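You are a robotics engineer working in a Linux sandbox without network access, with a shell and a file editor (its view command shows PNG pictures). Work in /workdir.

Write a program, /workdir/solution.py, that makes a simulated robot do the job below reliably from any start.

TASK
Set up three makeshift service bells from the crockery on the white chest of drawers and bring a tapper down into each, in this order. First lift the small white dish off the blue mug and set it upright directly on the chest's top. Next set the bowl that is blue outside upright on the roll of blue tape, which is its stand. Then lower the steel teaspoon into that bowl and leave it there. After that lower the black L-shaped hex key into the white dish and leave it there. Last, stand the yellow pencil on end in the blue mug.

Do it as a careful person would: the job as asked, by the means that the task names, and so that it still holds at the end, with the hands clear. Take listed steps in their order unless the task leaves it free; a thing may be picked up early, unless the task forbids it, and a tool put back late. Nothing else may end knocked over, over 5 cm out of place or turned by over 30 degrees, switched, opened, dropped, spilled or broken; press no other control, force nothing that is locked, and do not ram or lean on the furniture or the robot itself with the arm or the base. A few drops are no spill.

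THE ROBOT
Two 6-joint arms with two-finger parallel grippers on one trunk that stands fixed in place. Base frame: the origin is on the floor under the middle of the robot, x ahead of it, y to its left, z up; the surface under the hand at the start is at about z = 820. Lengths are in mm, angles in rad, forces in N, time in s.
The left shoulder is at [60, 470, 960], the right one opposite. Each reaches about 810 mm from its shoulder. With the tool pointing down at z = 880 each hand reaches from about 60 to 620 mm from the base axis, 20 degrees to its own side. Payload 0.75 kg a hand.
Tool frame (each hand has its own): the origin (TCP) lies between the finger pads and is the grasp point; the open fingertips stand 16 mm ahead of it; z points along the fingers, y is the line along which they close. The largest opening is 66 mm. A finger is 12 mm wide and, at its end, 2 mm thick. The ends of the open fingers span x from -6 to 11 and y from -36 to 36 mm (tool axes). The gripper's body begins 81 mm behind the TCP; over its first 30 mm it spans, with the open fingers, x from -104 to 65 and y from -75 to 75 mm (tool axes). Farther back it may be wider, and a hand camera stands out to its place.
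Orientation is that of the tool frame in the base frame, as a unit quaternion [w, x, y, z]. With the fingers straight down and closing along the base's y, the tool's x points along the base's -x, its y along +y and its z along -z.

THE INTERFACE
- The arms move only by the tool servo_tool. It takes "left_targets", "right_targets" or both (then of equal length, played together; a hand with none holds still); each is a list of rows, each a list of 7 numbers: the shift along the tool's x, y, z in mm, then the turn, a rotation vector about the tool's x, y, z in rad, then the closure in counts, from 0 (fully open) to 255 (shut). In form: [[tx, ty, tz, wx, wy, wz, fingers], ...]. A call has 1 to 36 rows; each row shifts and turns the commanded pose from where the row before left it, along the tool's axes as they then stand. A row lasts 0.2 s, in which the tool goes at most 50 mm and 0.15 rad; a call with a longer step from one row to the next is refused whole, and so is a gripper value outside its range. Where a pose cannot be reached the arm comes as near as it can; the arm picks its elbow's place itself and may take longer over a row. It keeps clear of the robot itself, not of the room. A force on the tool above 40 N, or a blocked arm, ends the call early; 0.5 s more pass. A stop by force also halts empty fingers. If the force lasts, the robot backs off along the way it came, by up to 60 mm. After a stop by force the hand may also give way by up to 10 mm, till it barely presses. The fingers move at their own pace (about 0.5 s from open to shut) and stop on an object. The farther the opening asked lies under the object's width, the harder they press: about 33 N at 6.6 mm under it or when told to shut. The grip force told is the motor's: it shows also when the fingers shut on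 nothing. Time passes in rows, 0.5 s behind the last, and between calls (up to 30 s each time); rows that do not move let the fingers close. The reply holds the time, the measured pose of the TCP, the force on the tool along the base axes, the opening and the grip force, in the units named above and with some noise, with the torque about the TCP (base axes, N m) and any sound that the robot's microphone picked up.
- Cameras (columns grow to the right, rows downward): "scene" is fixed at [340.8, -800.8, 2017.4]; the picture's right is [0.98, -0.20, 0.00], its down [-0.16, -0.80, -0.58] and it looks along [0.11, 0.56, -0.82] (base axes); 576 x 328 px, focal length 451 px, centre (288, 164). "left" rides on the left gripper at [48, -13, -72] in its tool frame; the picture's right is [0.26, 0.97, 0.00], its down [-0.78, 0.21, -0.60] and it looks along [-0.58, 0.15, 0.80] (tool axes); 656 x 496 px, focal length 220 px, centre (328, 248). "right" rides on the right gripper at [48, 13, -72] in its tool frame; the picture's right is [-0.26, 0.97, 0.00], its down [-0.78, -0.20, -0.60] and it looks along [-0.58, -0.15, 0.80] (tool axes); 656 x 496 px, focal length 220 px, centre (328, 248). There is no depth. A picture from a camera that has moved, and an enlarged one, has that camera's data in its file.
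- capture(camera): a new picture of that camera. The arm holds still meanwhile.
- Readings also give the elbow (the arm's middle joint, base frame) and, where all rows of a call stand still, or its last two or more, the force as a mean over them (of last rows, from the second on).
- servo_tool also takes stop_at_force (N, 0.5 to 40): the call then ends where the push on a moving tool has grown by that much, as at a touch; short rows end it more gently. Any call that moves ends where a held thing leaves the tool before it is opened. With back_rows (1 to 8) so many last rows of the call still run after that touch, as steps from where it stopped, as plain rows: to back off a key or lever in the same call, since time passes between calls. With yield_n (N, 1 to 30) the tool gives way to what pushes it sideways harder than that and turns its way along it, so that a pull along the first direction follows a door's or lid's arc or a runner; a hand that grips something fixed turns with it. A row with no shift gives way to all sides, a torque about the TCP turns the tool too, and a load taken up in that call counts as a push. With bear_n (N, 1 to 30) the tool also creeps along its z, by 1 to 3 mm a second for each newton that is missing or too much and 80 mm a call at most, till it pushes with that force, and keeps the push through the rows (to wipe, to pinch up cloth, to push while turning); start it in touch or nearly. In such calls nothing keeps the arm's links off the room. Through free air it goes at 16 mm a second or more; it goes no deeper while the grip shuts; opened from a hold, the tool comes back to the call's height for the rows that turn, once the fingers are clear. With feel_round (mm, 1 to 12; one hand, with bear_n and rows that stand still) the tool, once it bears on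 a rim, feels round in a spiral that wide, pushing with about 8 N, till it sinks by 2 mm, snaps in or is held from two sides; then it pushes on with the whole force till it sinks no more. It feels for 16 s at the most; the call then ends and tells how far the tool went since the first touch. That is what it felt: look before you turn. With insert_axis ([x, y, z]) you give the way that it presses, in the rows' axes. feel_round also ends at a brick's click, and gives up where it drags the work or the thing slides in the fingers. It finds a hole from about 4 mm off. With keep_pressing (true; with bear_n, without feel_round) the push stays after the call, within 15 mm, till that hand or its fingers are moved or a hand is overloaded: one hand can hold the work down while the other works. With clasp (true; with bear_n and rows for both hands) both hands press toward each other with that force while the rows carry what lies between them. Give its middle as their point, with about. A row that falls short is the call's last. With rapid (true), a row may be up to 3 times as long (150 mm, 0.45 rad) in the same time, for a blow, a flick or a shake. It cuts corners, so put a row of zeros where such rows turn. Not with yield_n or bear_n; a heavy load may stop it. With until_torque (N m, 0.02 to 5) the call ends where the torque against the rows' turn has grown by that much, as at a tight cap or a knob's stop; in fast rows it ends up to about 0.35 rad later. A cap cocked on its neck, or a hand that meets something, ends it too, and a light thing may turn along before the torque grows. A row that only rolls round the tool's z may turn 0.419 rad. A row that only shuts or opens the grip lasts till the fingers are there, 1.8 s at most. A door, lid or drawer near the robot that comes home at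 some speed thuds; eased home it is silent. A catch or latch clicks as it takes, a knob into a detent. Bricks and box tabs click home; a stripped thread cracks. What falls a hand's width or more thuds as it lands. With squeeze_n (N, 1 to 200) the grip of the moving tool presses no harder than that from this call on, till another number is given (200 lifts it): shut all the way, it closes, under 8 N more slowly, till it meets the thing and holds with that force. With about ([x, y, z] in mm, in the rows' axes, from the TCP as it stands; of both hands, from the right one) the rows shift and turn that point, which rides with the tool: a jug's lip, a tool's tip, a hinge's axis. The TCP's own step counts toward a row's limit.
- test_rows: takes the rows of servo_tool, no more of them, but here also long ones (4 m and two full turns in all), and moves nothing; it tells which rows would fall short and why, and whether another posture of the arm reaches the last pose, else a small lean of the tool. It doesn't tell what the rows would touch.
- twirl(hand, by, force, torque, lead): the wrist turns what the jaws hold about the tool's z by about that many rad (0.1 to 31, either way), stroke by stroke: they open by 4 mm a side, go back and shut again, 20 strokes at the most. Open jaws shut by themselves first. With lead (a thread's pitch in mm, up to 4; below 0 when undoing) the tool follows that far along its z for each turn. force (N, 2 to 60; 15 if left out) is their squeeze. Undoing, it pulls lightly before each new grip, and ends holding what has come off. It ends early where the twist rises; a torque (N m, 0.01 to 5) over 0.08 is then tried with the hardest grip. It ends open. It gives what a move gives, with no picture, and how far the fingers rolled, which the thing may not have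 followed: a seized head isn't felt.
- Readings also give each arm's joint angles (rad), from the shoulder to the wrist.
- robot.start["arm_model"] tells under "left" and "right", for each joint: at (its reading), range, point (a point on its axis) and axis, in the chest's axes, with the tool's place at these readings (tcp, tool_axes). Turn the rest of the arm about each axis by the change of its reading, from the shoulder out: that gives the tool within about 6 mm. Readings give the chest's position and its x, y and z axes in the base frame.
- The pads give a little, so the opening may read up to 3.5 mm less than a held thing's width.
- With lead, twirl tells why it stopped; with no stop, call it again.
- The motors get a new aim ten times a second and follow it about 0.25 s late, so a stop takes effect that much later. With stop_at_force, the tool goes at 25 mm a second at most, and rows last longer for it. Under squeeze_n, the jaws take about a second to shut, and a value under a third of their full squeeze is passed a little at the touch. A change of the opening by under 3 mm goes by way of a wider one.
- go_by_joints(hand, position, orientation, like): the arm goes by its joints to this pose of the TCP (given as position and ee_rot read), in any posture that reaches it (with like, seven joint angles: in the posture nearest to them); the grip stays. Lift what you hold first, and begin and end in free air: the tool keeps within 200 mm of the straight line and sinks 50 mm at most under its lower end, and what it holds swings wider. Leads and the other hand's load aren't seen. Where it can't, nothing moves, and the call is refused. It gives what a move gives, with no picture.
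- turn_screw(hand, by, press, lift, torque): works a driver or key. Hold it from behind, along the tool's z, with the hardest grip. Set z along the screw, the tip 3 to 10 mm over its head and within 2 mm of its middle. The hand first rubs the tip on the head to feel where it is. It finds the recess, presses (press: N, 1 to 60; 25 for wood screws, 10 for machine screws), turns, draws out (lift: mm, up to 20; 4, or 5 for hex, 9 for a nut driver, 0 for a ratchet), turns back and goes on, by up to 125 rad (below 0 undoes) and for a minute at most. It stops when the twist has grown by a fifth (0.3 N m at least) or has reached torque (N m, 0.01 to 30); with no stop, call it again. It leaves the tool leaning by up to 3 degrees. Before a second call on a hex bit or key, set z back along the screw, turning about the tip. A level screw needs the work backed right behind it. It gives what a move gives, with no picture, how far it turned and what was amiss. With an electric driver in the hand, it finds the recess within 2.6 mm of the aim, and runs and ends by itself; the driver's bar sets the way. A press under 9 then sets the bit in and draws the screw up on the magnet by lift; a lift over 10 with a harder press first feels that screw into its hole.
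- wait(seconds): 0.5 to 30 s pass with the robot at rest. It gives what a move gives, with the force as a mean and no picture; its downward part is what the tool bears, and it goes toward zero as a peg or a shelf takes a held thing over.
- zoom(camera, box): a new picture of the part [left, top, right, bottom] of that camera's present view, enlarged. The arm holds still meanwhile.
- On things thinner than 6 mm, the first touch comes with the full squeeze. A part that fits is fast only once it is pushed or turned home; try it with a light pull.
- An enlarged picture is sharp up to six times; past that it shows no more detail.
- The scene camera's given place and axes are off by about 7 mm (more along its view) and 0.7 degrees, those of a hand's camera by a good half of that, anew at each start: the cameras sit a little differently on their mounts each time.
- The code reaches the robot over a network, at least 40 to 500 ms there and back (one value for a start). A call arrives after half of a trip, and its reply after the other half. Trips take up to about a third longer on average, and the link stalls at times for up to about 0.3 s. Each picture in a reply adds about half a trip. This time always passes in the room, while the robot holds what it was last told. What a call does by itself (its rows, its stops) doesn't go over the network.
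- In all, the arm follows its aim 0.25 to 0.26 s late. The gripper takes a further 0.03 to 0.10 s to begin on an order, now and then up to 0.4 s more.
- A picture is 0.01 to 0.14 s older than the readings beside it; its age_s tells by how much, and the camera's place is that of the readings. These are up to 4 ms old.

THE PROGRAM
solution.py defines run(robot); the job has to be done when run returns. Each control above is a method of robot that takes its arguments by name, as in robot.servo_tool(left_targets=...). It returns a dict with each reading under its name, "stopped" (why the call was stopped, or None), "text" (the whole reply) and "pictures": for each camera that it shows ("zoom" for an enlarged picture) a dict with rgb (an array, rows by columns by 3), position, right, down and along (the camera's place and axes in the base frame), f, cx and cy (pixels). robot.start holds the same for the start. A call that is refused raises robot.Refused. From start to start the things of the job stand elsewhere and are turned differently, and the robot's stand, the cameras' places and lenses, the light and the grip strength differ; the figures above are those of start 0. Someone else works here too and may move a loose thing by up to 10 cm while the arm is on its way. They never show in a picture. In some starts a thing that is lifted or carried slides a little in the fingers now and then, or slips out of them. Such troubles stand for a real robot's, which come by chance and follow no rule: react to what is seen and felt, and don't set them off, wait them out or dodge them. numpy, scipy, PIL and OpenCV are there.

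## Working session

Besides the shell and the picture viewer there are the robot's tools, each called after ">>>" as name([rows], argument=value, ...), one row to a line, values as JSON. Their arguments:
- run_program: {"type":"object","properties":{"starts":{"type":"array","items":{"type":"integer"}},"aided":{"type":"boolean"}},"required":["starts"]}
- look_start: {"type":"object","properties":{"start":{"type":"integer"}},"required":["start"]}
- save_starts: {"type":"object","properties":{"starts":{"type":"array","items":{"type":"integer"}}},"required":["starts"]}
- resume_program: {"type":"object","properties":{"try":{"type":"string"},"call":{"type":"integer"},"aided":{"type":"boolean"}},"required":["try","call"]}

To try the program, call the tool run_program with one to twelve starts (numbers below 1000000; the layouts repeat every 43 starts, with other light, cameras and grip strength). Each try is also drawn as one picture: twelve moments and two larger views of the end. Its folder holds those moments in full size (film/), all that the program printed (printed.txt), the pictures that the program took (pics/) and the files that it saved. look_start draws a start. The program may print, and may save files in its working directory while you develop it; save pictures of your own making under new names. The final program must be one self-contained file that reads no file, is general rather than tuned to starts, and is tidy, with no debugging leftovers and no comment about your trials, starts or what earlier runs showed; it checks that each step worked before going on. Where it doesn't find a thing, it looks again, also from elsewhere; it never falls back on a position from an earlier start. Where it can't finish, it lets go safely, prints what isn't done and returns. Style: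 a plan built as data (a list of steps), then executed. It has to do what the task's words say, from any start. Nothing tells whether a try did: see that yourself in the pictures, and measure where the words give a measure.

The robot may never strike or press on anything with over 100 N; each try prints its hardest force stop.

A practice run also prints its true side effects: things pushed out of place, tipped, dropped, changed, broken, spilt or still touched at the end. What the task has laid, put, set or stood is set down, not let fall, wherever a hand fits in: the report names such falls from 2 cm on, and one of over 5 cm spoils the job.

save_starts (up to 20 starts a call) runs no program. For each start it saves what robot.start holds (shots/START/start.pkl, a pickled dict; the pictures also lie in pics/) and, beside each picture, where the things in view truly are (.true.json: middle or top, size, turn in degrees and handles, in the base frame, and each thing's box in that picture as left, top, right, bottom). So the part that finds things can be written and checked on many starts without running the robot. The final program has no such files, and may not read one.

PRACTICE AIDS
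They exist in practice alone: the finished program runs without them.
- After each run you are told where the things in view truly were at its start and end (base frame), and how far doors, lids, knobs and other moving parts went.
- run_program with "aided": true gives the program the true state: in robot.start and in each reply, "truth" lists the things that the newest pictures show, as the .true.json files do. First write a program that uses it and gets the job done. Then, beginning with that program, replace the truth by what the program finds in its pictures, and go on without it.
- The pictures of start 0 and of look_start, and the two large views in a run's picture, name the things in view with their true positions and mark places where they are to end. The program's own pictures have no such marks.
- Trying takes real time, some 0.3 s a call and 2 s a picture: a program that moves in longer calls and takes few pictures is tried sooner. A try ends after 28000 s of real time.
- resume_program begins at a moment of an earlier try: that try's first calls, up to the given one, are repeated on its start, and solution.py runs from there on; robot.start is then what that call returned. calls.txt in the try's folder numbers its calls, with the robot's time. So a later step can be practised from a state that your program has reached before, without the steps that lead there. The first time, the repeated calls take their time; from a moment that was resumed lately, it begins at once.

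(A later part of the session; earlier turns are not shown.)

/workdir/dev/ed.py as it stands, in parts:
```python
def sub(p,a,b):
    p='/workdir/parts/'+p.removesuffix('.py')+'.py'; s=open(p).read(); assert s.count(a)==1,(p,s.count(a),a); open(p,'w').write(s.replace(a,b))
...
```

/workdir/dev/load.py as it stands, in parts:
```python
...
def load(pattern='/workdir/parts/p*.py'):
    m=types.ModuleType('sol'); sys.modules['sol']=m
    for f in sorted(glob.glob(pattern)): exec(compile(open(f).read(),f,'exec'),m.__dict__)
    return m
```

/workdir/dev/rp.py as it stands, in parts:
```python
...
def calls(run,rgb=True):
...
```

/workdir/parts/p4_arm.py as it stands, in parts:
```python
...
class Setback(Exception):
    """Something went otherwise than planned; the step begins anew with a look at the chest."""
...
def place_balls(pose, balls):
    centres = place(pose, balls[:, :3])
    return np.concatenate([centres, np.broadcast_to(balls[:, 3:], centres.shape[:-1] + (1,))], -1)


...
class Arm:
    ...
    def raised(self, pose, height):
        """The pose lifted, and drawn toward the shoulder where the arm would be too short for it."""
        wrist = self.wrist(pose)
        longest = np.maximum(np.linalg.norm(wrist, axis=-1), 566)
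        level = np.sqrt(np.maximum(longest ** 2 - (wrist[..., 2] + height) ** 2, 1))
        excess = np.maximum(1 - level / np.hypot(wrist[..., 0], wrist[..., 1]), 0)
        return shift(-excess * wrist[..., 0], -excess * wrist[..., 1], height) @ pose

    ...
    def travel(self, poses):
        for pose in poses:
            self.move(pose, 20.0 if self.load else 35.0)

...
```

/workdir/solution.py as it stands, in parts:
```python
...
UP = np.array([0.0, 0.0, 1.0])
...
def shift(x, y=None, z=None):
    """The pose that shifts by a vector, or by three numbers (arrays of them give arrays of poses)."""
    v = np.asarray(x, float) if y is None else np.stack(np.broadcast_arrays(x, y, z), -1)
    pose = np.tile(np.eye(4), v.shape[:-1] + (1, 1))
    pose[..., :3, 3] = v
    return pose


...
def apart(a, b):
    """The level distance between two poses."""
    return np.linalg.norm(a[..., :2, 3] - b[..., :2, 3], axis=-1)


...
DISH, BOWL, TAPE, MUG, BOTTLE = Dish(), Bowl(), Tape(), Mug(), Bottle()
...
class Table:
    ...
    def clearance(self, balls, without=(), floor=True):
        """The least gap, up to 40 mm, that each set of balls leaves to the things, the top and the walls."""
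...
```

View /workdir/out/s243.png

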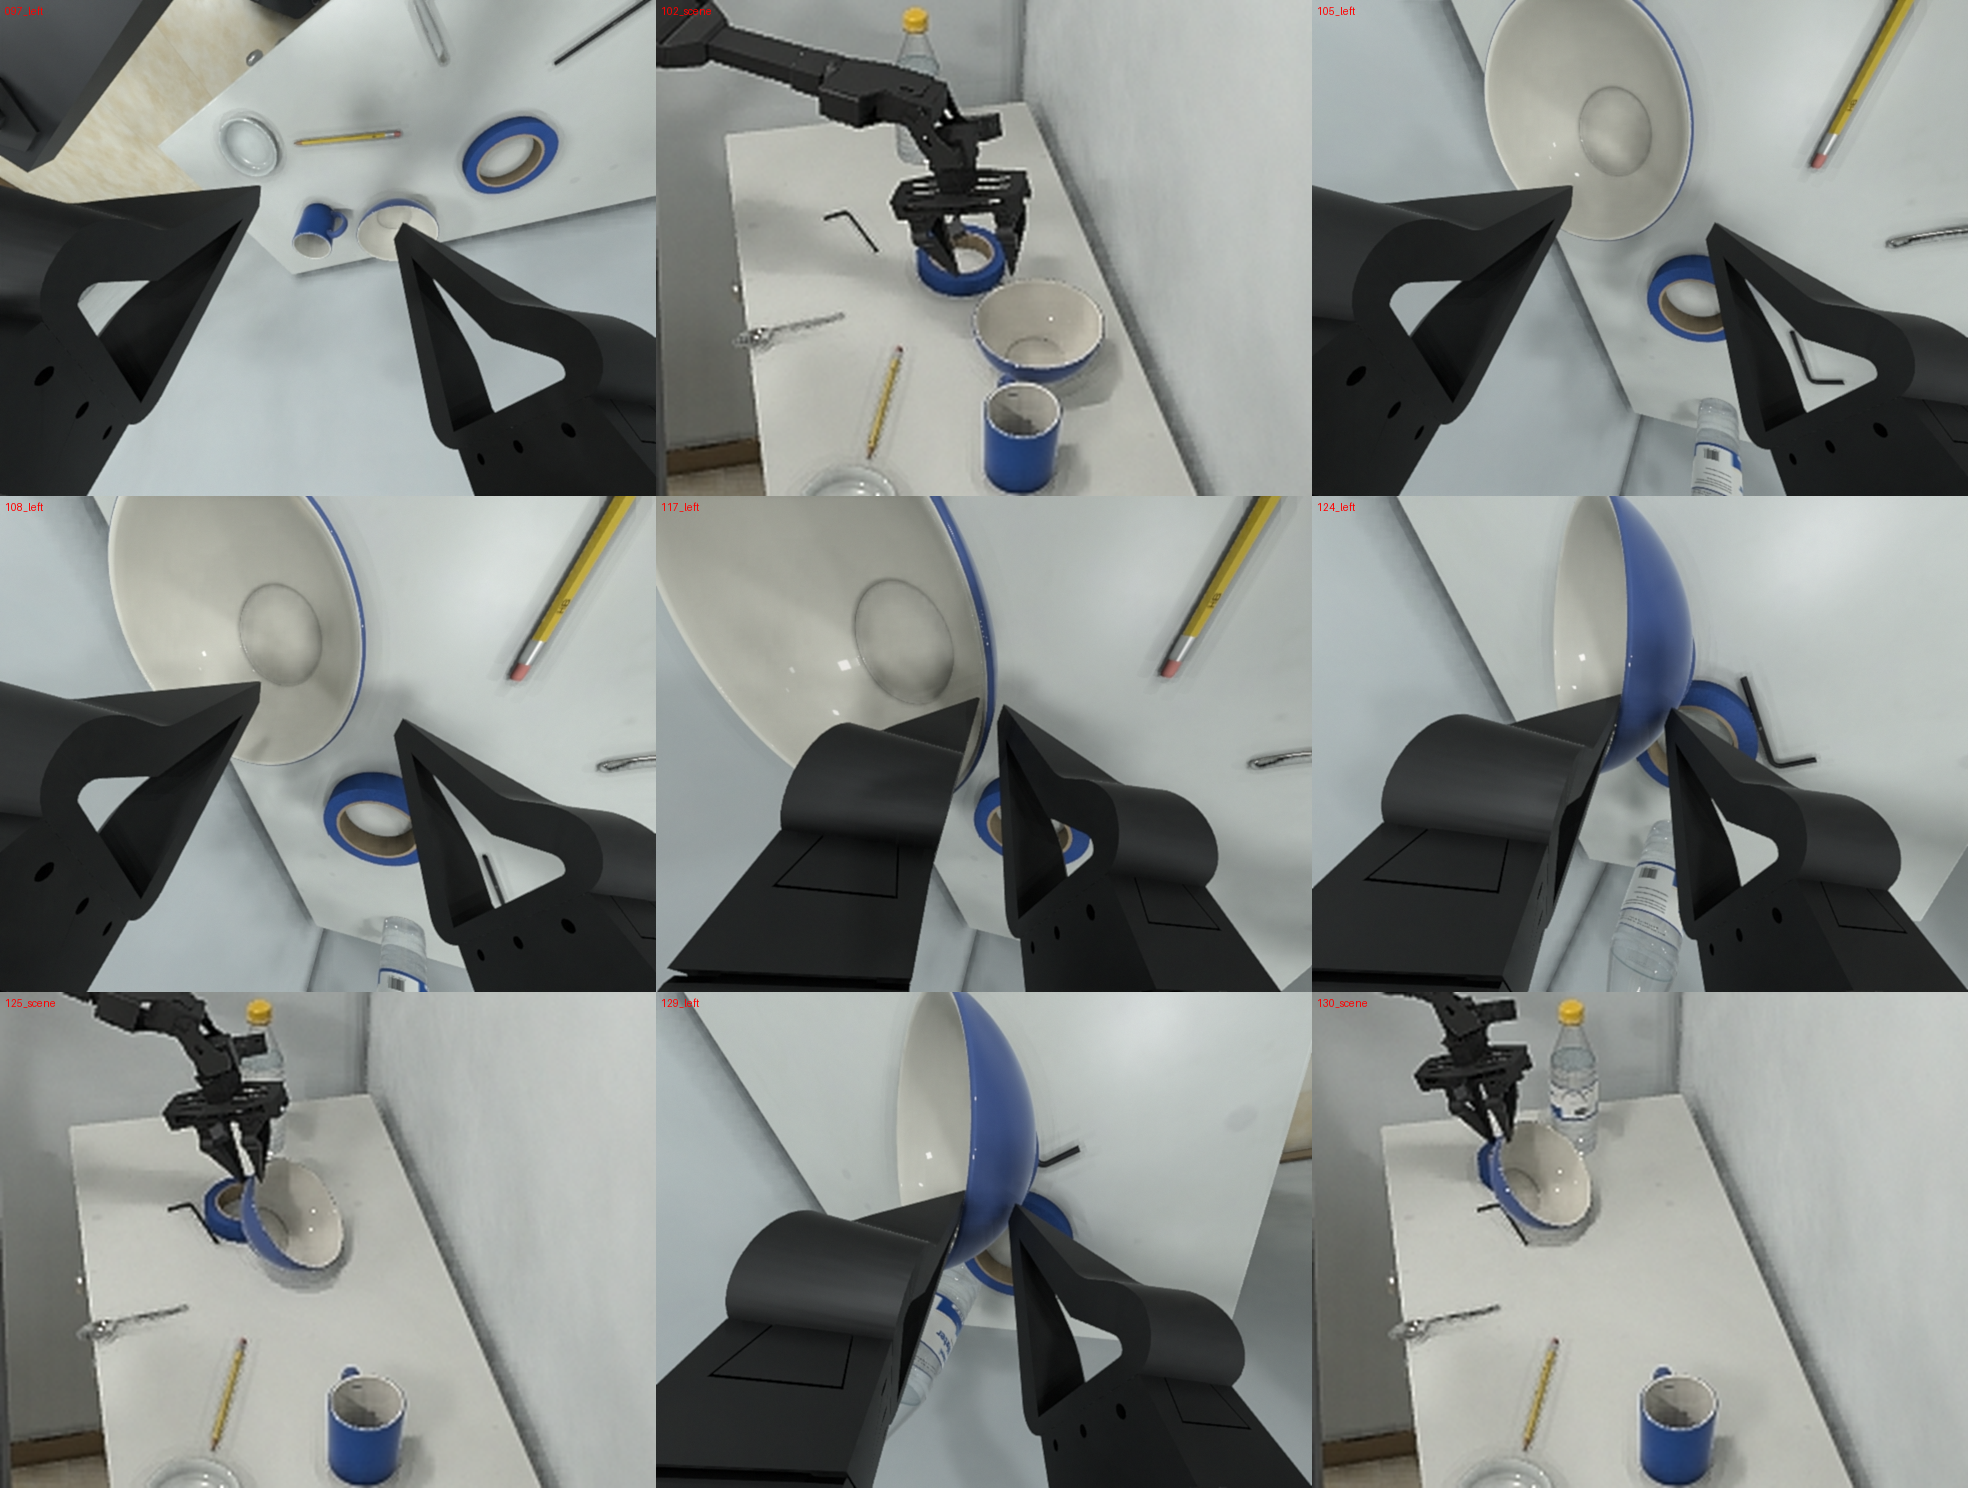

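```bash
cd /workdir; cat parts/p7_steps.py; grep -n "def route" -A42 parts/p6_plan.py; grep -n "def aside" -A22 parts/p6_plan.py; sed -n 65,100p parts/p6_plan.py; grep -n "def travel" -B32 -A32 parts/p4_arm.py; grep -n "def view" -A25 parts/p4_arm.py; grep -n "def best_fit" -A16 parts/p3_vision.py; grep -n "^BOWL" -A6 parts/p2_shapes.py; grep -n "^TAPE" -A3 parts/p2_shapes.py; grep -n "def into" -A25 parts/p6_plan.py;  grep -n "def on_top" -A22 parts/p6_plan.py
```

```text
# ---------------------------------------------------------------- the plan

@dataclass
class Step:
    words: str
    thing: object
    support: object
    seats: dict = None      # where the thing may be let go (see `pitched`), each with what speaks against it
    approach: float = 30.0  # height above the seat from which it is lowered
    beyond: float = 3.0     # how far below the seat the hand may feel for the support
    lowest: float = 0.0     # least height of the TCP over the support's foot


PLAN = [
    Step("set the white dish upright on the chest's top", DISH, CHEST),
    Step("set the blue bowl upright on the roll of tape", BOWL, TAPE, {(0, 0, 0, 17): 0}, approach=35),
    Step("lower the teaspoon into the bowl", SPOON, BOWL,
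         {(22, -16, 0, 45): 0.3, (30, -24, 0, 42): 0, (38, -28, 0, 47): 0.1, (45, -28, 0, 54): 0.4}, approach=75),
    Step("lower the hex key into the dish", KEY, DISH,
         {(15, -15, -15, 16.5): 0, (20, -18, -15, 19.5): 0.1, (26, -18, -15, 24): 0.5}, approach=45),
    Step("stand the pencil on end in the mug", PENCIL, MUG,
         {(90, 0, 0, 92): 0, (81, -6, 0, 91): 0.05, (72, -13, 0, 88): 0.4,
          (270, 0, 0, 92): 0, (261, -6, 0, 91): 0.05, (252, -13, 0, 88): 0.4},
         approach=115, beyond=20, lowest=112),
]
253:def route(table, arm, end):
254-    """Poses that lead to the end over the things, and no higher than that takes."""
255-    start = arm.pose
256-    ends_gap = min(path_gap(table, arm, [pose, pose]) for pose in (start, end))
257-    routes = []
258-    for height in np.arange(min(start[2, 3], end[2, 3]), TOP + 400, 20):
259-        poses = [arm.raised(pose, height - pose[2, 3]) for pose in (start, end) if height > pose[2, 3]] + [end]
260-        routes.append((min(path_gap(table, arm, [start] + poses), 28, ends_gap - 3), -height, poses))
261-        if routes[-1][0] == min(28, ends_gap - 3):
262-            break
263-    return max(routes, key=lambda entry: entry[:2])[2]
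264-
265-
242:def aside(table, arm, eye, point):
243-    """A pose near the arm's own in which arm and load leave open the line of sight from the eye to the point."""
244-    shape, hold = arm.load
245-    poses = shift(np.vstack([around(radius, 25, 12) for radius in (90, 160)])) @ arm.pose
246-    balls = np.concatenate([place_balls(poses, arm.body), arm.links(poses), place_balls(poses @ hold, shape.balls)], -2)
247-    gaps = (to_polyline(balls[..., :3], np.array([eye, point])) - balls[..., 3]).min(-1)
248-    costs = arm.strain(poses, shape.leverage) + 3 * abs(arm.solve(poses) - arm.angles).max(-1)
249-    costs += crowding(np.array([path_gap(table, arm, [pose, pose]) for pose in poses])) - np.minimum(gaps, 70) / 10
250-    return poses[costs.argmin()] if np.isfinite(costs.min()) else arm.pose
251-
252-
253-def route(table, arm, end):
254-    """Poses that lead to the end over the things, and no higher than that takes."""
255-    start = arm.pose
256-    ends_gap = min(path_gap(table, arm, [pose, pose]) for pose in (start, end))
257-    routes = []
258-    for height in np.arange(min(start[2, 3], end[2, 3]), TOP + 400, 20):
259-        poses = [arm.raised(pose, height - pose[2, 3]) for pose in (start, end) if height > pose[2, 3]] + [end]
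260-        routes.append((min(path_gap(table, arm, [start] + poses), 28, ends_gap - 3), -height, poses))
261-        if routes[-1][0] == min(28, ends_gap - 3):
262-            break
263-    return max(routes, key=lambda entry: entry[:2])[2]
264-
def best_release(table, arm, shape, holds, hold_costs, goal, slack=0):
    """The cheapest pair of a hold (the shape's pose in the tool frame) and one of the goal's poses."""
    poses = goal.poses[:, None] @ inverse(holds)
    costs = hold_costs + goal.costs[:, None] + arm.strain(poses, shape.leverage, slack)
    costs += arm.strain(arm.raised(poses, goal.approach)) / 4 + ramp(np.pi - lean(poses), 45 * DEG, 95 * DEG)
    costs[poses[..., 2, 3] < goal.lowest] = np.inf
    order, best = np.argsort(costs, axis=None), (np.inf, None, None)
    for batch in np.split(order, np.arange(100, len(order), 100)):
        batch = batch[costs.flat[batch] < best[0]]
        if not len(batch):
            break
        gaps = shaft_gap(table, arm, poses.reshape(-1, 4, 4)[batch], shape.opening, shape)
        totals = costs.flat[batch] + crowding(gaps)
        if totals.min() < best[0]:
            best = (totals.min(), *np.unravel_index(batch[totals.argmin()], costs.shape))
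    return best


@dataclass
class Goal:
    poses: np.ndarray       # where the thing may be let go
    costs: np.ndarray
    approach: float = 30.0  # these three are as in a Step, but `lowest` is a height in the base frame
    beyond: float = 14.0
    lowest: float = TOP


@dataclass
class Move:
    cost: float
    arm: Arm = None
    grasp: np.ndarray = None    # the tool's pose
    end: np.ndarray = None      # the thing's pose
    spot: np.ndarray = None     # the place on the top, if it is set down there


234-            return [goal]
235-        further = np.linalg.norm(self.wrist(pose)) - np.linalg.norm(self.wrist(self.pose))
236-        if abs(further) < 1:
237-            goal = self.angles_for(shift(-further * unit(self.wrist(pose))) @ pose)
238-            goal[2] = start[2]
239-        if abs(further) < 1 or min(start[2], goal[2]) > bent:
240-            return [goal]
241-        border = start + change * np.clip((bent - start[2]) / change[2], 0, 1)
242-        first, last = (start, border) if change[2] > 0 else (border, goal)
243-        stairs = np.linspace(first, last, 2 + (int(abs(last - first)[1] / 0.09) if self.load else 0))
244-        points = [start, first]
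245-        for a, b in zip(stairs, stairs[1:]):
246-            middle = self.chain((a + b) / 2)
247-            wrist = self.chain(np.r_[(a[0] + b[0]) / 2, np.minimum(a, b)[1:]])[3]
248-            points += [self.solve(shift(wrist[:3, 3] - middle[3][:3, 3]) @ middle[-1]), b]
249-        points.append(goal)
250-        return [q for before, q in zip(points, points[1:]) if not np.allclose(before, q)]
251-
252-    def move(self, pose, pace):
253-        """Goes to the pose by the joints. Friction alone can stop the arm, so a stopped move is taken up again."""
254-        for share in (1, 0.6, 0.4):
255-            legs, before = self.legs(pose), None
256-            for goal in legs:
257-                if before is not None:
258-                    goal = np.where(abs(goal - before) < 1e-6, self.angles, goal)
259-                if not self.run_to(goal, pace * share):
260-                    break
261-                before = goal
262-            else:
263-                return
264-        raise Setback(f"the {self.hand} arm is held up")
265-
266:    def travel(self, poses):
267-        for pose in poses:
268-            self.move(pose, 20.0 if self.load else 35.0)
269-
270-    def slide(self, pose):
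271-        """Takes the hand along the top to the pose, in short steps that each aim at the pose's height."""
272-        for _ in range(int(apart(pose, self.pose) / 6) + 1):
273-            left = (pose - self.pose)[:3, 3] * [1, 1, 0]
274-            if np.linalg.norm(left) > 5:
275-                self.run_to(self.angles_for(shift(-left * max(1 - 10 / np.linalg.norm(left), 0)) @ pose), 12.0)
276-
277-    def miss(self, pose):
278-        change = difference(pose, self.pose)
279-        return np.linalg.norm(change[:3]) + 40 * np.linalg.norm(change[3:])
280-
281-    def settle(self, pose, within, tries):
282-        for _ in range(tries):
283-            if self.miss(pose) > within:
284-                self.move(pose, 12.0)
285-
286-    def over(self, pose):
287-        return self.pose[2, 3] - pose[2, 3]
288-
289-    def descend(self, pose, height):
290-        """Comes down to this height over the pose in ever shorter steps. Tells whether the way was free."""
291-        lefts = [self.over(pose) - height]
292-        while lefts[-1] > 1.2:
293-            if len(lefts) > 3 and lefts[-4] - lefts[-1] < min(lefts[-1], 10) / 2 or len(lefts) > 15:
294-                return lefts[-1] < 4
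295-            self.move(self.raised(pose, height + max(lefts[-1] - 25, 0.3 * lefts[-1] - 1.5, 0)), 12.0)
296-            lefts.append(self.over(pose) - height)
297-        note("descend", np.array(lefts), difference(self.pose, self.raised(pose, height)) * [1, 1, 1, 57, 57, 57])
298-        return True
347:    def view(self, top):
348-        """A view with the fingers blanked. The first with open fingers tells how the camera sits on the hand."""
349-        picture = self.robot.capture(camera=self.hand)["pictures"][self.hand]
350-        view = View(picture, self.pose @ self.mount, top)
351-        if not self.calibrated and self.gap > WIDEST - 2:
352-            seen = fit(view, Fingers(), self.pose, spread(4, 4, 4, 0.005, 0.005, 0.005), 24)
353-            if seen.support > 0.6:
354-                self.mount, self.calibrated = inverse(seen.pose) @ view.pose, True
355-                view.pose = self.pose @ self.mount
356-        for way in (1, -1):
357-            corners = [(x, way * (self.gap / 2 + y), z) for z in np.linspace(16, -75, 20)
358-                       for x in finger_span(z)[:2] for y in finger_span(z)[2:]]
359-            knuckle = [(26, way * (self.gap / 2 + y), z) for y in (8, 30) for z in (-45, -60)]
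360-            view.cover(place(self.pose, corners + knuckle), 4)
361-        return view
362-
363-    def locate(self, view, landmarks):
364-        """Corrects the play, and with it the view's pose, by where the landmarks' edges lie in the view."""
365-        self.doubt += PLAY * min(0.5, 0.01 + 0.25 * np.sum((self.angles - self.looked_from) ** 2))
366-        self.looked_from = self.angles
367-        jacobian, pivot = self.sensitivity(), shift(self.pose[:3, 3])
368-        doubt = jacobian @ self.doubt @ jacobian.T
369-        reach = int(np.clip(700 * np.sqrt(np.trace(doubt[3:, 3:])), 9, 36))
370-        seen = best_fit(view, Edges(landmarks, pivot), pivot, doubt, reach)
371-        if seen.support > 0.45:
372-            gain = self.doubt @ jacobian.T @ np.linalg.inv(doubt)
201:def best_fit(view, shape, pose, doubt, reach, mask=None):
202-    return best_of(fit(view, shape, pose, doubt, reach, mask, seed) for seed in range(3))
203-
204-
205-def likely_poses(view, shape, bases, offsets, mask, count):
206-    """The best few of all base poses, each shifted by every offset, by their probes and outlines."""
207-    middle, found = offsets.mean(0), []
208-    offsets = offsets - middle
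209-    for base in bases:
210-        base = shift(middle) @ base
211-        colour = view.colour_score(shape, base, offsets, mask)
212-        hopeful, colour = offsets[colour > 0.45], colour[colour > 0.45]
213-        rows = shape.outline(place(inverse(base), view.eye)[0])[::2]
214-        points, normals = place(base, rows[:, :3]), rows[:, 3:6] @ base[:3, :3].T
215-        for start in range(0, len(hopeful), 4000):
216-            at = points + hopeful[start:start + 4000, None]
217-            span = np.maximum(np.linalg.norm(at - view.eye, axis=-1, keepdims=True) * 1.3 / view.f, 1.5)
119:def into(table, step):
120-    """The poses in which a step's thing rests on or in its support."""
121-    seats = (pitched(step.seats) @ step.thing.faces[:, None]).reshape(-1, 4, 4)
122-    poses = (shift(table.things[step.support][:3, 3]) @ HEADINGS[:, None] @ seats).reshape(-1, 4, 4)
123-    return Goal(poses, np.resize(list(step.seats.values()), len(poses)), step.approach, step.beyond,
124-                table.things[step.support][2, 3] + step.lowest)
125-
126-
127-def picks(table, arm, shape):
128-    """The grasps that the arm can make, as tool poses, and their costs."""
129-    poses, costs = grasps(shape)
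130-    poses = lying(shape, table.things[shape]) @ poses
131-    costs = costs + pick_costs(table, arm, shape, poses) + 0.8 * table.failures(poses)
132-    return poses[np.isfinite(costs)], costs[np.isfinite(costs)]
133-
134-
135-def direct_move(table, arms, shape, goal, options=None):
136-    """The cheapest move that takes the shape to the goal with one grasp."""
137-    best = Move(np.inf)
138-    for arm in arms:
139-        poses, costs = options[arm] if options else picks(table, arm, shape)
140-        if len(poses) and costs.min() < best.cost:
141-            holds = inverse(poses) @ table.things[shape]
142-            cost, end, grasp = best_release(table, arm, shape, holds, costs, goal)
143-            if cost < best.cost:
144-                best = Move(cost, arm, poses[grasp], goal.poses[end])
104:def on_top(table, shape, spot):
105-    """The poses in which the shape lies free on the top at the spot."""
106-    poses = (shift(spot) @ HEADINGS[:, None] @ shape.faces).reshape(-1, 4, 4)
107-    balls = place_balls(poses, shape.balls)
108-    room = table.clearance(balls, (shape,), floor=False)
109-    margin = table.margin(balls[..., :3]).min(1)
110-    return Goal(poses, crowding(room - 4) + crowding(margin + 5) / 2)
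111-
112-
113-def pitched(rows):
114-    """Poses of a thing in the frame of its support, good at any heading, from rows of (pitch in degrees, x, y, z)."""
115-    pitch, x, y, z = np.array(list(rows), float).T
116-    return shift(x, y, z) @ turn("y", pitch * DEG)
117-
118-
119-def into(table, step):
120-    """The poses in which a step's thing rests on or in its support."""
121-    seats = (pitched(step.seats) @ step.thing.faces[:, None]).reshape(-1, 4, 4)
122-    poses = (shift(table.things[step.support][:3, 3]) @ HEADINGS[:, None] @ seats).reshape(-1, 4, 4)
123-    return Goal(poses, np.resize(list(step.seats.values()), len(poses)), step.approach, step.beyond,
124-                table.things[step.support][2, 3] + step.lowest)
125-
126-
```

```bash
cd /workdir; cat dev/looks.py; cat dev/ed.py; cat dev/build.py; grep -n "class Round" -A75 parts/p2_shapes.py; grep -h "^load bowl\|load bowl" runs/0[3-5]*/printed.txt | awk '{print $0}' | cut -c1-120 | sort -k3,3n | head -30; nproc
```

```text
import sys,numpy as np,cv2
from load import load
S=sys.modules.get('sol') or load()
from rp import *; from harness import tpose,N; from mos import mosaic
S.note=lambda *a:None
np.set_printoptions(precision=1,suppress=True,linewidth=200)
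ALL=(S.DISH,S.BOWL,S.TAPE,S.MUG,S.BOTTLE,S.SPOON,S.KEY,S.PENCIL)
class Fake: pass
def true_table(T): return S.Table(S.shift(T['white chest top']['top']),{s:tpose(S,T,s) for s in ALL if N[s.name] in T and T[N[s.name]]['tilt']<6})
def looks(run):
    d,C=calls(run); f=Fake(); f.start=full(d,C[0]); arms={h:S.Arm(f,h) for h in('left','right')}; T={}
    for c in C:
        n,name,kw,r=c
        for t in r.get('truth',[]): T[t['name']]=t
        if 'left_position' in r:
            for a in arms.values(): a.take_reading(r)
        if name=='capture' and kw['camera']!='scene':
            a=arms[kw['camera']]; f.capture=lambda camera:full(d,c); t=true_table(T); v=a.view(t.top)
            a.locate(v,S.Table(t.top,{s:P for s,P in t.things.items() if P[2,3]<=825 or s is S.DISH}).landmarks(v))
            yield n,a,v,t,dict(T)
def ortho(v,P,xs,ys,z,k=4):
    X,Y=np.meshgrid(np.arange(*xs,1/k),np.arange(*ys,1/k)); pts=np.stack([X,Y,np.broadcast_to(z,X.shape)],-1) if not isinstance(z,str) else np.stack([X,0*X,-Y],-1)
    uv=v.project(S.place(P,pts.reshape(-1,3))).reshape(*X.shape,2).astype(np.float32)
    im=cv2.remap(v.rgb,uv,None,cv2.INTER_CUBIC)
    for x in range(int(np.ceil(xs[0]/10))*10,xs[1],10): im[:(8 if x%50 else 20),int((x-xs[0])*k)]=(255,0,0)
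    for y in range(int(np.ceil(ys[0]/10))*10,ys[1],10): im[int((y-ys[0])*k),:(8 if y%50 else 20)]=(255,0,0)
    return im
def draw(v,items,im=None,col=(255,0,0)):
    im=v.rgb.copy() if im is None else im
    for s,P in items:
        if P is None: continue
        for u in v.edges(s,P,v.open)[1]: cv2.circle(im,(int(u[0]*16),int(u[1]*16)),14,col,-1,cv2.LINE_AA,4)
    return im
def sub(p,a,b):
    p='/workdir/parts/'+p.removesuffix('.py')+'.py'; s=open(p).read(); assert s.count(a)==1,(p,s.count(a),a); open(p,'w').write(s.replace(a,b))
def cut(p,a,b,new):
    p='/workdir/parts/'+p.removesuffix('.py')+'.py'; s=open(p).read(); i=s.index(a); j=s.index(b,i) if b else len(s); open(p,'w').write(s[:i]+new+s[j:])
"""Joins the parts into the self-contained program, without the development notes."""
import glob,re,ast,sys
src='\n\n\n'.join(open(f).read().strip('\n') for f in sorted(glob.glob('/workdir/parts/p*.py')))+'\n'
src=''.join(l for l in src.splitlines(True) if not re.match(r'\s*note\(',l))
src=re.sub(r'\n{4,}','\n\n\n',src)
assert 'note(' not in src; ast.parse(src)
open(sys.argv[1] if len(sys.argv)>1 else '/workdir/solution.py','w').write(src)
print(src.count('\n'),'lines; long:',[i+1 for i,l in enumerate(src.splitlines()) if len(l)>120])
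73:class Round:
74-    """A body of revolution: its section is a line of (radius, height) with a half thickness.
75-
76-    Its grips pinch the wall: the fingertips' radius and height, and the tool's outward and sideways lean in degrees.
77-    """
78-    lies = faces = shift(0, 0, [0])
79-    least_share, leverage, berth = 0.5, np.inf, 0
80-
81-    def __init__(self):
82-        self.section = np.array(self.section, float)
83-        self.radius, self.height = self.section.max(0) + self.half
84-        rings = along_polyline(np.column_stack([self.section, np.zeros(len(self.section))]), 14)[:, :2]
85-        points = np.vstack([around(r, z, max(1, int(r / 2.2))) for r, z in rings])
86-        self.balls = np.column_stack([points, np.full(len(points), self.half)])
87-        self.hull = np.vstack([around(r + self.half, z + way * self.half, 24)
88-                               for r, z in self.section for way in (-1, 1)])
89-
90-    def distance(self, points):
91-        flat = np.stack([np.hypot(points[..., 0], points[..., 1]), points[..., 2]], -1)
92-        return to_polyline(flat, self.section) - self.half
93-
94-
95-class Slim:
96-    """A long thing: its spine is a line of (x, y, z, radius). It is gripped at its holds, with any of the tilts."""
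97-    lies, faces = turn("z", np.arange(120) * 3 * DEG), shift(0, 0, [0])
98-    rolls = (0,)    # about its length, in degrees, when one end is off the ground
99-    least_share, leverage = 0.6, np.inf
100-    berth = 7       # extra room that everything else leaves it, as a fingertip's touch can flick it away
101-    tilts, opening, thickness = (-45, -30, -15, 0, 15, 30, 45), 30, (3, 11)
102-
103-    def __init__(self):
104-        self.spine = np.array(self.spine, float)
105-        self.balls = along_polyline(self.spine, 7)
106-        self.radius = np.hypot(*self.spine[:, :2].T).max() + 3
107-        self.height = self.spine[:, 2].max() + 3
108-        self.hull = np.vstack([self.balls[:, :3] + way * self.balls[:, 3:] for way in (*np.eye(3), *-np.eye(3))])
109-
110-    def distance(self, points):
111-        return np.min([to_polyline(points, pair[:, :3]) - pair[:, 3].mean()
112-                       for pair in np.stack([self.spine[:-1], self.spine[1:]], 1)], 0)
113-
114-
115-class Dish(Round):
116-    name = "dish"
117-    section, half = [(0, 2), (36, 2), (43, 7), (46, 13), (48, 21)], 2.0
118-    grips = [(45.0, 9.8, 17, tilt) for tilt in (-45, -30, -15, 0, 15, 30, 45)]
119-    opening, thickness = 30, (1, 9)
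120-
121-    def outline(self, eye):
122-        return np.vstack([ring_edge(eye, 49.5, 22, LIGHT, -1, 72, side=1),
123-                          ring_edge(eye, 49.5, 22, LIGHT, 0, 72, side=-1)])
124-
125-    def probes(self, eye):
126-        return [("pale", np.vstack([around(40, 22, 10), around(20, 22, 5)]))]
127-
128-
129-class Bowl(Round):
130-    name = "bowl"
131-    section, half = [(0, 7), (30, 7), (31, 2), (31, 7), (45, 14), (57, 24), (65, 36), (70, 50), (73, 66)], 2.0
132-    grips = [(66.4, 40, 18, 0), (66.8, 41, 17, -15), (67.5, 43, 16, -30), (68, 44, 15, -38), (68.2, 45, 15, -45),
133-             (68.6, 47, 14, -53)]
134-    opening, thickness, leverage = 36, (6.5, 16), 1200.0
135-
136-    def outline(self, eye):
137-        return ring_edge(eye, 73.3, 67.5, LIGHT, -1, 90)
138-
139-    def probes(self, eye):
140-        return [("pale", np.vstack([around(64, 67, 12), around(30, 67, 6)]))]
141-
142-
143-class Tape(Round):
144-    name = "tape"
145-    section, half = [(42, 4), (51, 4), (51, 21), (42, 21), (42, 4)], 4.0
146-    least_share = 0.25
147-
148-    def outline(self, eye):
2
```

```bash
cd /workdir; cat dev/rp.py; grep -n "slipped" -B32 -A8 parts/p4_arm.py; grep -n "def path_gap" -A22 parts/p6_plan.py; grep -n "self.load" parts/p4_arm.py; cat > dev/tgap.py <<'E'
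import sys,glob,os,time,numpy as np; sys.path.insert(0,'/workdir/dev')
from rp import *
t0=time.time()
for r in sorted(glob.glob('/workdir/runs/0[2-5]*'),reverse=True):
    if time.time()-t0>25: break
    try: d,C=calls(os.path.basename(r))
    except Exception as e: continue
    for h in('left','right'):
        seq=[]
        for n,name,kw,rep in C:
            rows=kw.get(h+'_targets') if kw else None
            if rows is None or h+'_finger_gap' not in rep: continue
            if rows[-1][6]>250: seq.append(rep[h+'_finger_gap'])
            elif seq:
                if len(seq)>3 and max(seq)>9: print(os.path.basename(r),h,'first %.1f second %.1f max %.1f at %d/%d last %.1f'%(seq[0],seq[1],max(seq),np.argmax(seq),len(seq),seq[-1]))
                seq=[]
E
timeout 60 python dev/tgap.py | sort -k8,8nr | awk 'NR<=25||NR%8==0'
```

```text
"""Replays a logged run offline."""
import pickle,glob,cv2,numpy as np,os
def calls(run,rgb=True):
    d=glob.glob(f'/workdir/runs/{run}')[0]; f=open(d+'/calls.pkl','rb'); out=[]
    while True:
        try: out.append(pickle.load(f))
        except (EOFError,pickle.UnpicklingError): break
    files=sorted(glob.glob(d+'/pics/*.png'),key=lambda f:(int(os.path.basename(f).split('_')[0]),f)); k=0
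    for c in out:
        for cam in sorted(c[3]['pictures']):
            if k<len(files): c[3]['pictures'][cam]['file']=files[k]
            k+=1
    return d,out
def full(d,c):
    n,name,kw,r=c; r=dict(r); r['pictures']={k:dict(p,rgb=np.ascontiguousarray(cv2.imread(p['file'])[:,:,::-1])) for k,p in r['pictures'].items()}
    return r
def pic(run,n):
    d,c=calls(run); return list(full(d,c[n])['pictures'].values())[0]['rgb']
class End(BaseException): pass
class Replay:
    class Refused(Exception): pass
    def __init__(s,run,stop=10**9):
        s.d,s.c=calls(run); s.start=full(s.d,s.c[0]); s.n=0; s.stop=stop; s.truth={t['name']:t for t in s.start.get('truth',[])}
    def __getattr__(s,name):
        def call(**kw):
            s.n+=1
            if s.n>=len(s.c) or s.n>s.stop: raise End('end')
            if s.c[s.n][1]!=name: raise End('diverged at %d: %s, logged %s'%(s.n,name,s.c[s.n][1]))
            r=full(s.d,s.c[s.n])
            for t in r.get('truth',[]): s.truth[t['name']]=t
            return r
        return call
152-        return shift(self.play[6:]) @ self.chain(self.angles + self.play[:6])[-1]
153-
154-    @property
155-    def held(self):
156-        return self.pose @ self.load[1]
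157-
158-    def angles_for(self, pose):
159-        return self.solve(shift(-self.play[6:]) @ pose) - self.play[:6]
160-
161-    def sensitivity(self):
162-        """How the tool's pose changes with the play."""
163-        *joints, tool = self.chain(self.angles + self.play[:6])
164-        axes = [frame[:3, "xyz".index(axis)] for frame, axis in zip(joints, "zyyzyz")]
165-        columns = [np.r_[np.cross(axis, tool[:3, 3] - frame[:3, 3]), axis] for frame, axis in zip(joints, axes)]
166-        return np.column_stack(columns + [np.eye(6, 3)])
167-
168-    # Moves
169-
170-    def play_rows(self, rows):
171-        """Tells whether the rows ran to their end."""
172-        for start in range(0, len(rows), 36):
173-            reply = self.robot.servo_tool(**{f"{self.hand}_targets": rows[start:start + 36]})
174-            self.take_reading(reply)
175-            short = "out of reach" in reply["text"]
176-            if reply["stopped"]:
177-                note("STOP", reply["stopped"][:90], np.linalg.norm(self.wrist(self.pose)))
178-                self.aim, self.bias = self.angles, np.zeros(6)
179-            elif short:
180-                note("SHORT", reply["text"].split("out of reach")[1][:150])
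181-                self.aim = self.angles + self.bias
182-            if self.load and self.empty():
183-                name, self.load = self.load[0].name, None
184:                raise Setback(f"the {name} has slipped from the fingers")
185-            if reply["stopped"] or short:
186-                return False
187-        return True
188-
189-    def stretch(self, angles):
190-        """How far out the wrist is, from 0 near the shoulder to 1."""
191-        return ramp(np.hypot(*self.wrist(self.chain(angles)[-1])[:2]), 330, 540)
192-
230:def path_gap(table, arm, poses):
231-    """The least gap that the arm and its load leave on the way through the poses."""
232-    angles = arm.solve(np.array(poses))
233-    way = arm.chain(np.vstack([np.linspace(a, b, int(abs(b - a).max() / 0.04) + 2)
234-                               for a, b in zip(angles, angles[1:])]))[-1]
235-    if arm.load is None:
236-        return hand_gap(table, arm, way, arm.gap).min()
237-    shape, hold = arm.load
238-    return min(hand_gap(table, arm, way, arm.gap, (shape,)).min(),
239-               table.clearance(place_balls(way @ hold, shape.balls), (shape,)).min())
240-
241-
242-def aside(table, arm, eye, point):
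243-    """A pose near the arm's own in which arm and load leave open the line of sight from the eye to the point."""
244-    shape, hold = arm.load
245-    poses = shift(np.vstack([around(radius, 25, 12) for radius in (90, 160)])) @ arm.pose
246-    balls = np.concatenate([place_balls(poses, arm.body), arm.links(poses), place_balls(poses @ hold, shape.balls)], -2)
247-    gaps = (to_polyline(balls[..., :3], np.array([eye, point])) - balls[..., 3]).min(-1)
248-    costs = arm.strain(poses, shape.leverage) + 3 * abs(arm.solve(poses) - arm.angles).max(-1)
249-    costs += crowding(np.array([path_gap(table, arm, [pose, pose]) for pose in poses])) - np.minimum(gaps, 70) / 10
250-    return poses[costs.argmin()] if np.isfinite(costs.min()) else arm.pose
251-
252-
73:        self.load = None        # the shape in the fingers and its pose in the tool frame
156:        return self.pose @ self.load[1]
182:            if self.load and self.empty():
183:                name, self.load = self.load[0].name, None
232:        bent = 1.05 if self.load and self.load[0] is BOWL else 0.8
243:        stairs = np.linspace(first, last, 2 + (int(abs(last - first)[1] / 0.09) if self.load else 0))
268:            self.move(pose, 20.0 if self.load else 35.0)
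344:        if self.load:
345:            view.cover(place(self.held, self.load[0].hull), 6)
033_start10 left first 10.8 second 16.2 max 16.2 at 1/19 last 3.8
023_start20 left first 9.8 second 3.3 max 13.6 at 39/40 last 13.6
029_start53 left first 11.2 second 11.4 max 11.4 at 1/21 last 11.1
034_start97 left first 11.0 second 11.0 max 11.4 at 17/19 last 11.4
036_start131 left first 11.4 second 11.3 max 11.4 at 0/24 last 9.5
027_start8 right first 10.8 second 11.3 max 11.3 at 1/17 last 11.2
030_start51 left first 11.2 second 11.2 max 11.3 at 9/21 last 11.1
030_start51 right first 11.2 second 11.3 max 11.3 at 1/20 last 11.1
030_start61 left first 11.2 second 11.3 max 11.3 at 1/19 last 11.2
034_start102 left first 11.3 second 11.3 max 11.3 at 0/18 last 11.2
029_start54 left first 10.5 second 11.2 max 11.2 at 1/19 last 11.1
035_start107 left first 11.2 second 5.9 max 11.2 at 0/17 last 3.6
030_start61 right first 11.0 second 10.9 max 11.1 at 10/27 last 10.6
030_start65 left first 11.1 second 11.1 max 11.1 at 0/15 last 11.1
034_start101 left first 11.0 second 11.0 max 11.1 at 10/20 last 10.8
034_start98 left first 11.1 second 11.1 max 11.1 at 0/30 last 10.9
023_start20 left first 10.9 second 11.0 max 11.0 at 1/25 last 9.4
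029_start46 left first 11.0 second 11.0 max 11.0 at 0/22 last 11.0
029_start50 left first 11.0 second 10.9 max 11.0 at 0/23 last 10.9
033_start24 left first 11.0 second 11.0 max 11.0 at 0/21 last 11.0
034_start96 left first 11.0 second 10.9 max 11.0 at 0/20 last 10.9
035_start106 left first 11.0 second 11.0 max 11.0 at 0/18 last 4.0
036_start132 left first 11.0 second 10.9 max 11.0 at 0/21 last 10.9
036_start136 left first 11.0 second 11.0 max 11.0 at 0/22 last 11.0
038_start139 left first 10.9 second 10.9 max 11.0 at 18/21 last 10.9
036_start117 right first 10.9 second 10.9 max 10.9 at 0/16 last 10.8
036_start129 left first 10.6 second 10.6 max 10.8 at 19/21 last 10.8
036_start130 right first 10.4 second 10.6 max 10.7 at 18/24 last 10.3
035_start103 left first 9.9 second 10.0 max 10.6 at 8/22 last 10.5
036_start133 right first 10.4 second 10.4 max 10.5 at 13/25 last 10.4
035_start115 left first 9.8 second 10.2 max 10.3 at 11/23 last 10.1
030_start60 left first 9.9 second 10.0 max 10.1 at 7/25 last 9.8
027_start27 left first 10.0 second 9.6 max 10.0 at 0/17 last 9.5
027_start30 left first 9.9 second 9.9 max 9.9 at 0/22 last 9.9
035_start104 right first 9.8 second 9.8 max 9.9 at 3/22 last 9.9
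038_start148 right first 9.9 second 9.9 max 9.9 at 0/16 last 9.8
029_start57 right first 9.7 second 9.7 max 9.8 at 2/16 last 9.8
025_start27 left first 9.7 second 9.7 max 9.7 at 0/16 last 9.7
035_start104 left first 9.5 second 9.5 max 9.6 at 10/19 last 9.6
```

```bash
cd /workdir; cp -r parts bak/parts_fallback12; cat > dev/e13.py <<'E'
import sys; sys.path.insert(0,'/workdir/dev')
from ed import sub
sub('p4_arm','''        return self.pose @ self.load[1]

''','''        return self.pose @ self.load[1]

    @property
    def droop(self):
        """How far the load may hang below its held pose: a bowl that tips in the fingers pries them apart."""
        return 55.0 if self.load and self.load[0] is BOWL and self.gap > BOWL.thickness[1] else 0.0

''')
sub('p4_arm','''            reply = self.robot.servo_tool(**{f"{self.hand}_targets": rows[start:start + 36]})
''','''            droop = self.droop
            reply = self.robot.servo_tool(**{f"{self.hand}_targets": rows[start:start + 36]})
''')
sub('p4_arm','''                raise Setback(f"the {name} has slipped from the fingers")
''','''                raise Setback(f"the {name} has slipped from the fingers")
            if self.droop > droop:
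                raise Setback(f"the {self.load[0].name} has tipped in the fingers")
''')
sub('p6_plan','''               table.clearance(place_balls(way @ hold, shape.balls), (shape,)).min())
''','''               table.clearance(place_balls(shift(-arm.droop * UP) @ way @ hold, shape.balls), (shape,)).min())
''')
sub('p9_job','''and takes the hand clear."""
        if arm.load:
''','''and takes the hand clear."""
        if arm.droop:
            with suppress(Setback):
                arm.travel([arm.raised(arm.pose, arm.droop)])
        if arm.load:
''')
E
python dev/e13.py && python dev/build.py && diff bak/solution_fallback12.py solution.py; sed -n 60,100p parts/p4_arm.py
```

```text
2004 lines; long: []
842a843,847
>     @property
>     def droop(self):
>         """How far the load may hang below its held pose: a bowl that tips in the fingers pries them apart."""
>         return 55.0 if self.load and self.load[0] is BOWL and self.gap > BOWL.thickness[1] else 0.0
> 
857a863
>             droop = self.droop
867a874,875
>             if self.droop > droop:
>                 raise Setback(f"the {self.load[0].name} has tipped in the fingers")
1393c1401
<                table.clearance(place_balls(way @ hold, shape.balls), (shape,)).min())
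---
>                table.clearance(place_balls(shift(-arm.droop * UP) @ way @ hold, shape.balls), (shape,)).min())
1916a1925,1927
>         if arm.droop:
>             with suppress(Setback):
>                 arm.travel([arm.raised(arm.pose, arm.droop)])
    """One arm. Its poses are true ones on the map; `play` is what lies between them and the readings."""

    def __init__(self, robot, hand):
        self.robot, self.hand = robot, hand
        self.side = 1 if hand == "left" else -1
        self.shoulder = np.array([60.0, 470.0 * self.side, 960.0])
        self.body = body_balls(self.side)
        # The arm parks further back where the scene camera looks over it from behind.
        swing = 0.7 * ramp(-robot.start["pictures"]["scene"]["position"][0], 20, 200)
        self.home = shift(self.shoulder) @ turn("z", -(1.51 + swing) * self.side) @ shift(251, 0, 80)
        self.home = self.home @ turn("z", 0.21 * self.side) @ turn("y", np.pi - 0.1)
        self.play, self.doubt = np.zeros(9), PLAY.copy()
        self.counts = 0
        self.load = None        # the shape in the fingers and its pose in the tool frame
        w, x, y, z = robot.start[f"{hand}_ee_rot"]
        read = shift(robot.start[f"{hand}_position"])
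        read[:3, :3] = Rotation.from_quat([x, y, z, w]).as_matrix()
        self.zeros = self.solve(read) - self.joint_readings(robot.start)
        self.take_reading(robot.start)
        self.aim = self.looked_from = self.angles
        self.bias = np.zeros(6)  # lead of the aim over each joint in the middle of its dead band
        self.mount = inverse(self.chain(self.angles)[-1]) @ camera_pose(robot.start["pictures"][hand])
        self.calibrated = False

    # The linkage

    def chain(self, angles):
        """The frames of the six joints and of the tool."""
        frames = [shift(self.shoulder)]
        for axis, length, angle in zip("zyyzyz", (0, 0, *LINKS[:2], 0, 0), np.moveaxis(angles, -1, 0)):
            frames.append(frames[-1] @ shift(0, 0, length) @ turn(axis, angle))
        return frames[1:] + [frames[-1] @ shift(0, 0, LINKS[2])]

    def wrist(self, pose):
        return pose[..., :3, 3] - LINKS[2] * pose[..., :3, 2] - self.shoulder

    def solve(self, pose):
        """The joint angles for a pose (or several), with the elbow up."""
        x, y, z = np.moveaxis(self.wrist(pose), -1, 0)
        upper, fore = LINKS[:2]
        elbow = np.arccos(np.clip((x * x + y * y + z * z - upper ** 2 - fore ** 2) / (2 * upper * fore), -1, 1))
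```

>>> run_program(starts=[243])

```text
start 243: the program ran to its end; ended at 423 s after 266 calls; force stops 0; side effects: none; picture: runs/058_start243/film.png
truly, at the start (base frame, mm): small dish middle [553.0, -40.0, 926.0], turned 90.0 degrees; white chest top top [511.0, 200.0, 820.0], turned -90.0 degrees; cereal bowl middle [613.0, 110.0, 854.0], turned 90.0 degrees; masking tape middle [562.0, 297.0, 832.0], turned 105.0 degrees; teaspoon middle [336.0, 220.0, 827.0], turned -166.0 degrees; hex key middle [433.0, 388.0, 822.0], turned 107.0 degrees; pencil middle [430.0, 85.0, 824.0], turned -111.0 degrees; mug middle [553.0, -22.0, 867.0], turned 90.0 degrees
truly, at the end (base frame, mm): small dish middle [370.0, -72.0, 831.0], turned 84.0 degrees; white chest top top [511.0, 200.0, 820.0], turned -90.0 degrees; cereal bowl middle [561.0, 296.0, 870.0], turned 91.0 degrees; masking tape middle [561.0, 296.0, 832.0], turned 105.0 degrees; teaspoon middle [586.0, 303.0, 883.0], turned -167.0 degrees; hex key middle [370.0, -87.0, 838.0], turned 104.0 degrees; pencil middle [570.0, -45.0, 897.0], turned 166.0 degrees; mug middle [552.0, -22.0, 867.0], turned 91.0 degrees
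truly, parts that move: top white chest drawer slides from 0 (shut) to 343 (open) mm: 0 at the start, 0 to 0 on the way, 0 at the end; second white chest drawer slides from 0 (shut) to 343 (open) mm: 0 at the start, 0 to 0 on the way, 0 at the end
Setback: the fingers have no sound grip on the hex key.
The three bells are set up, each with its tapper.
```

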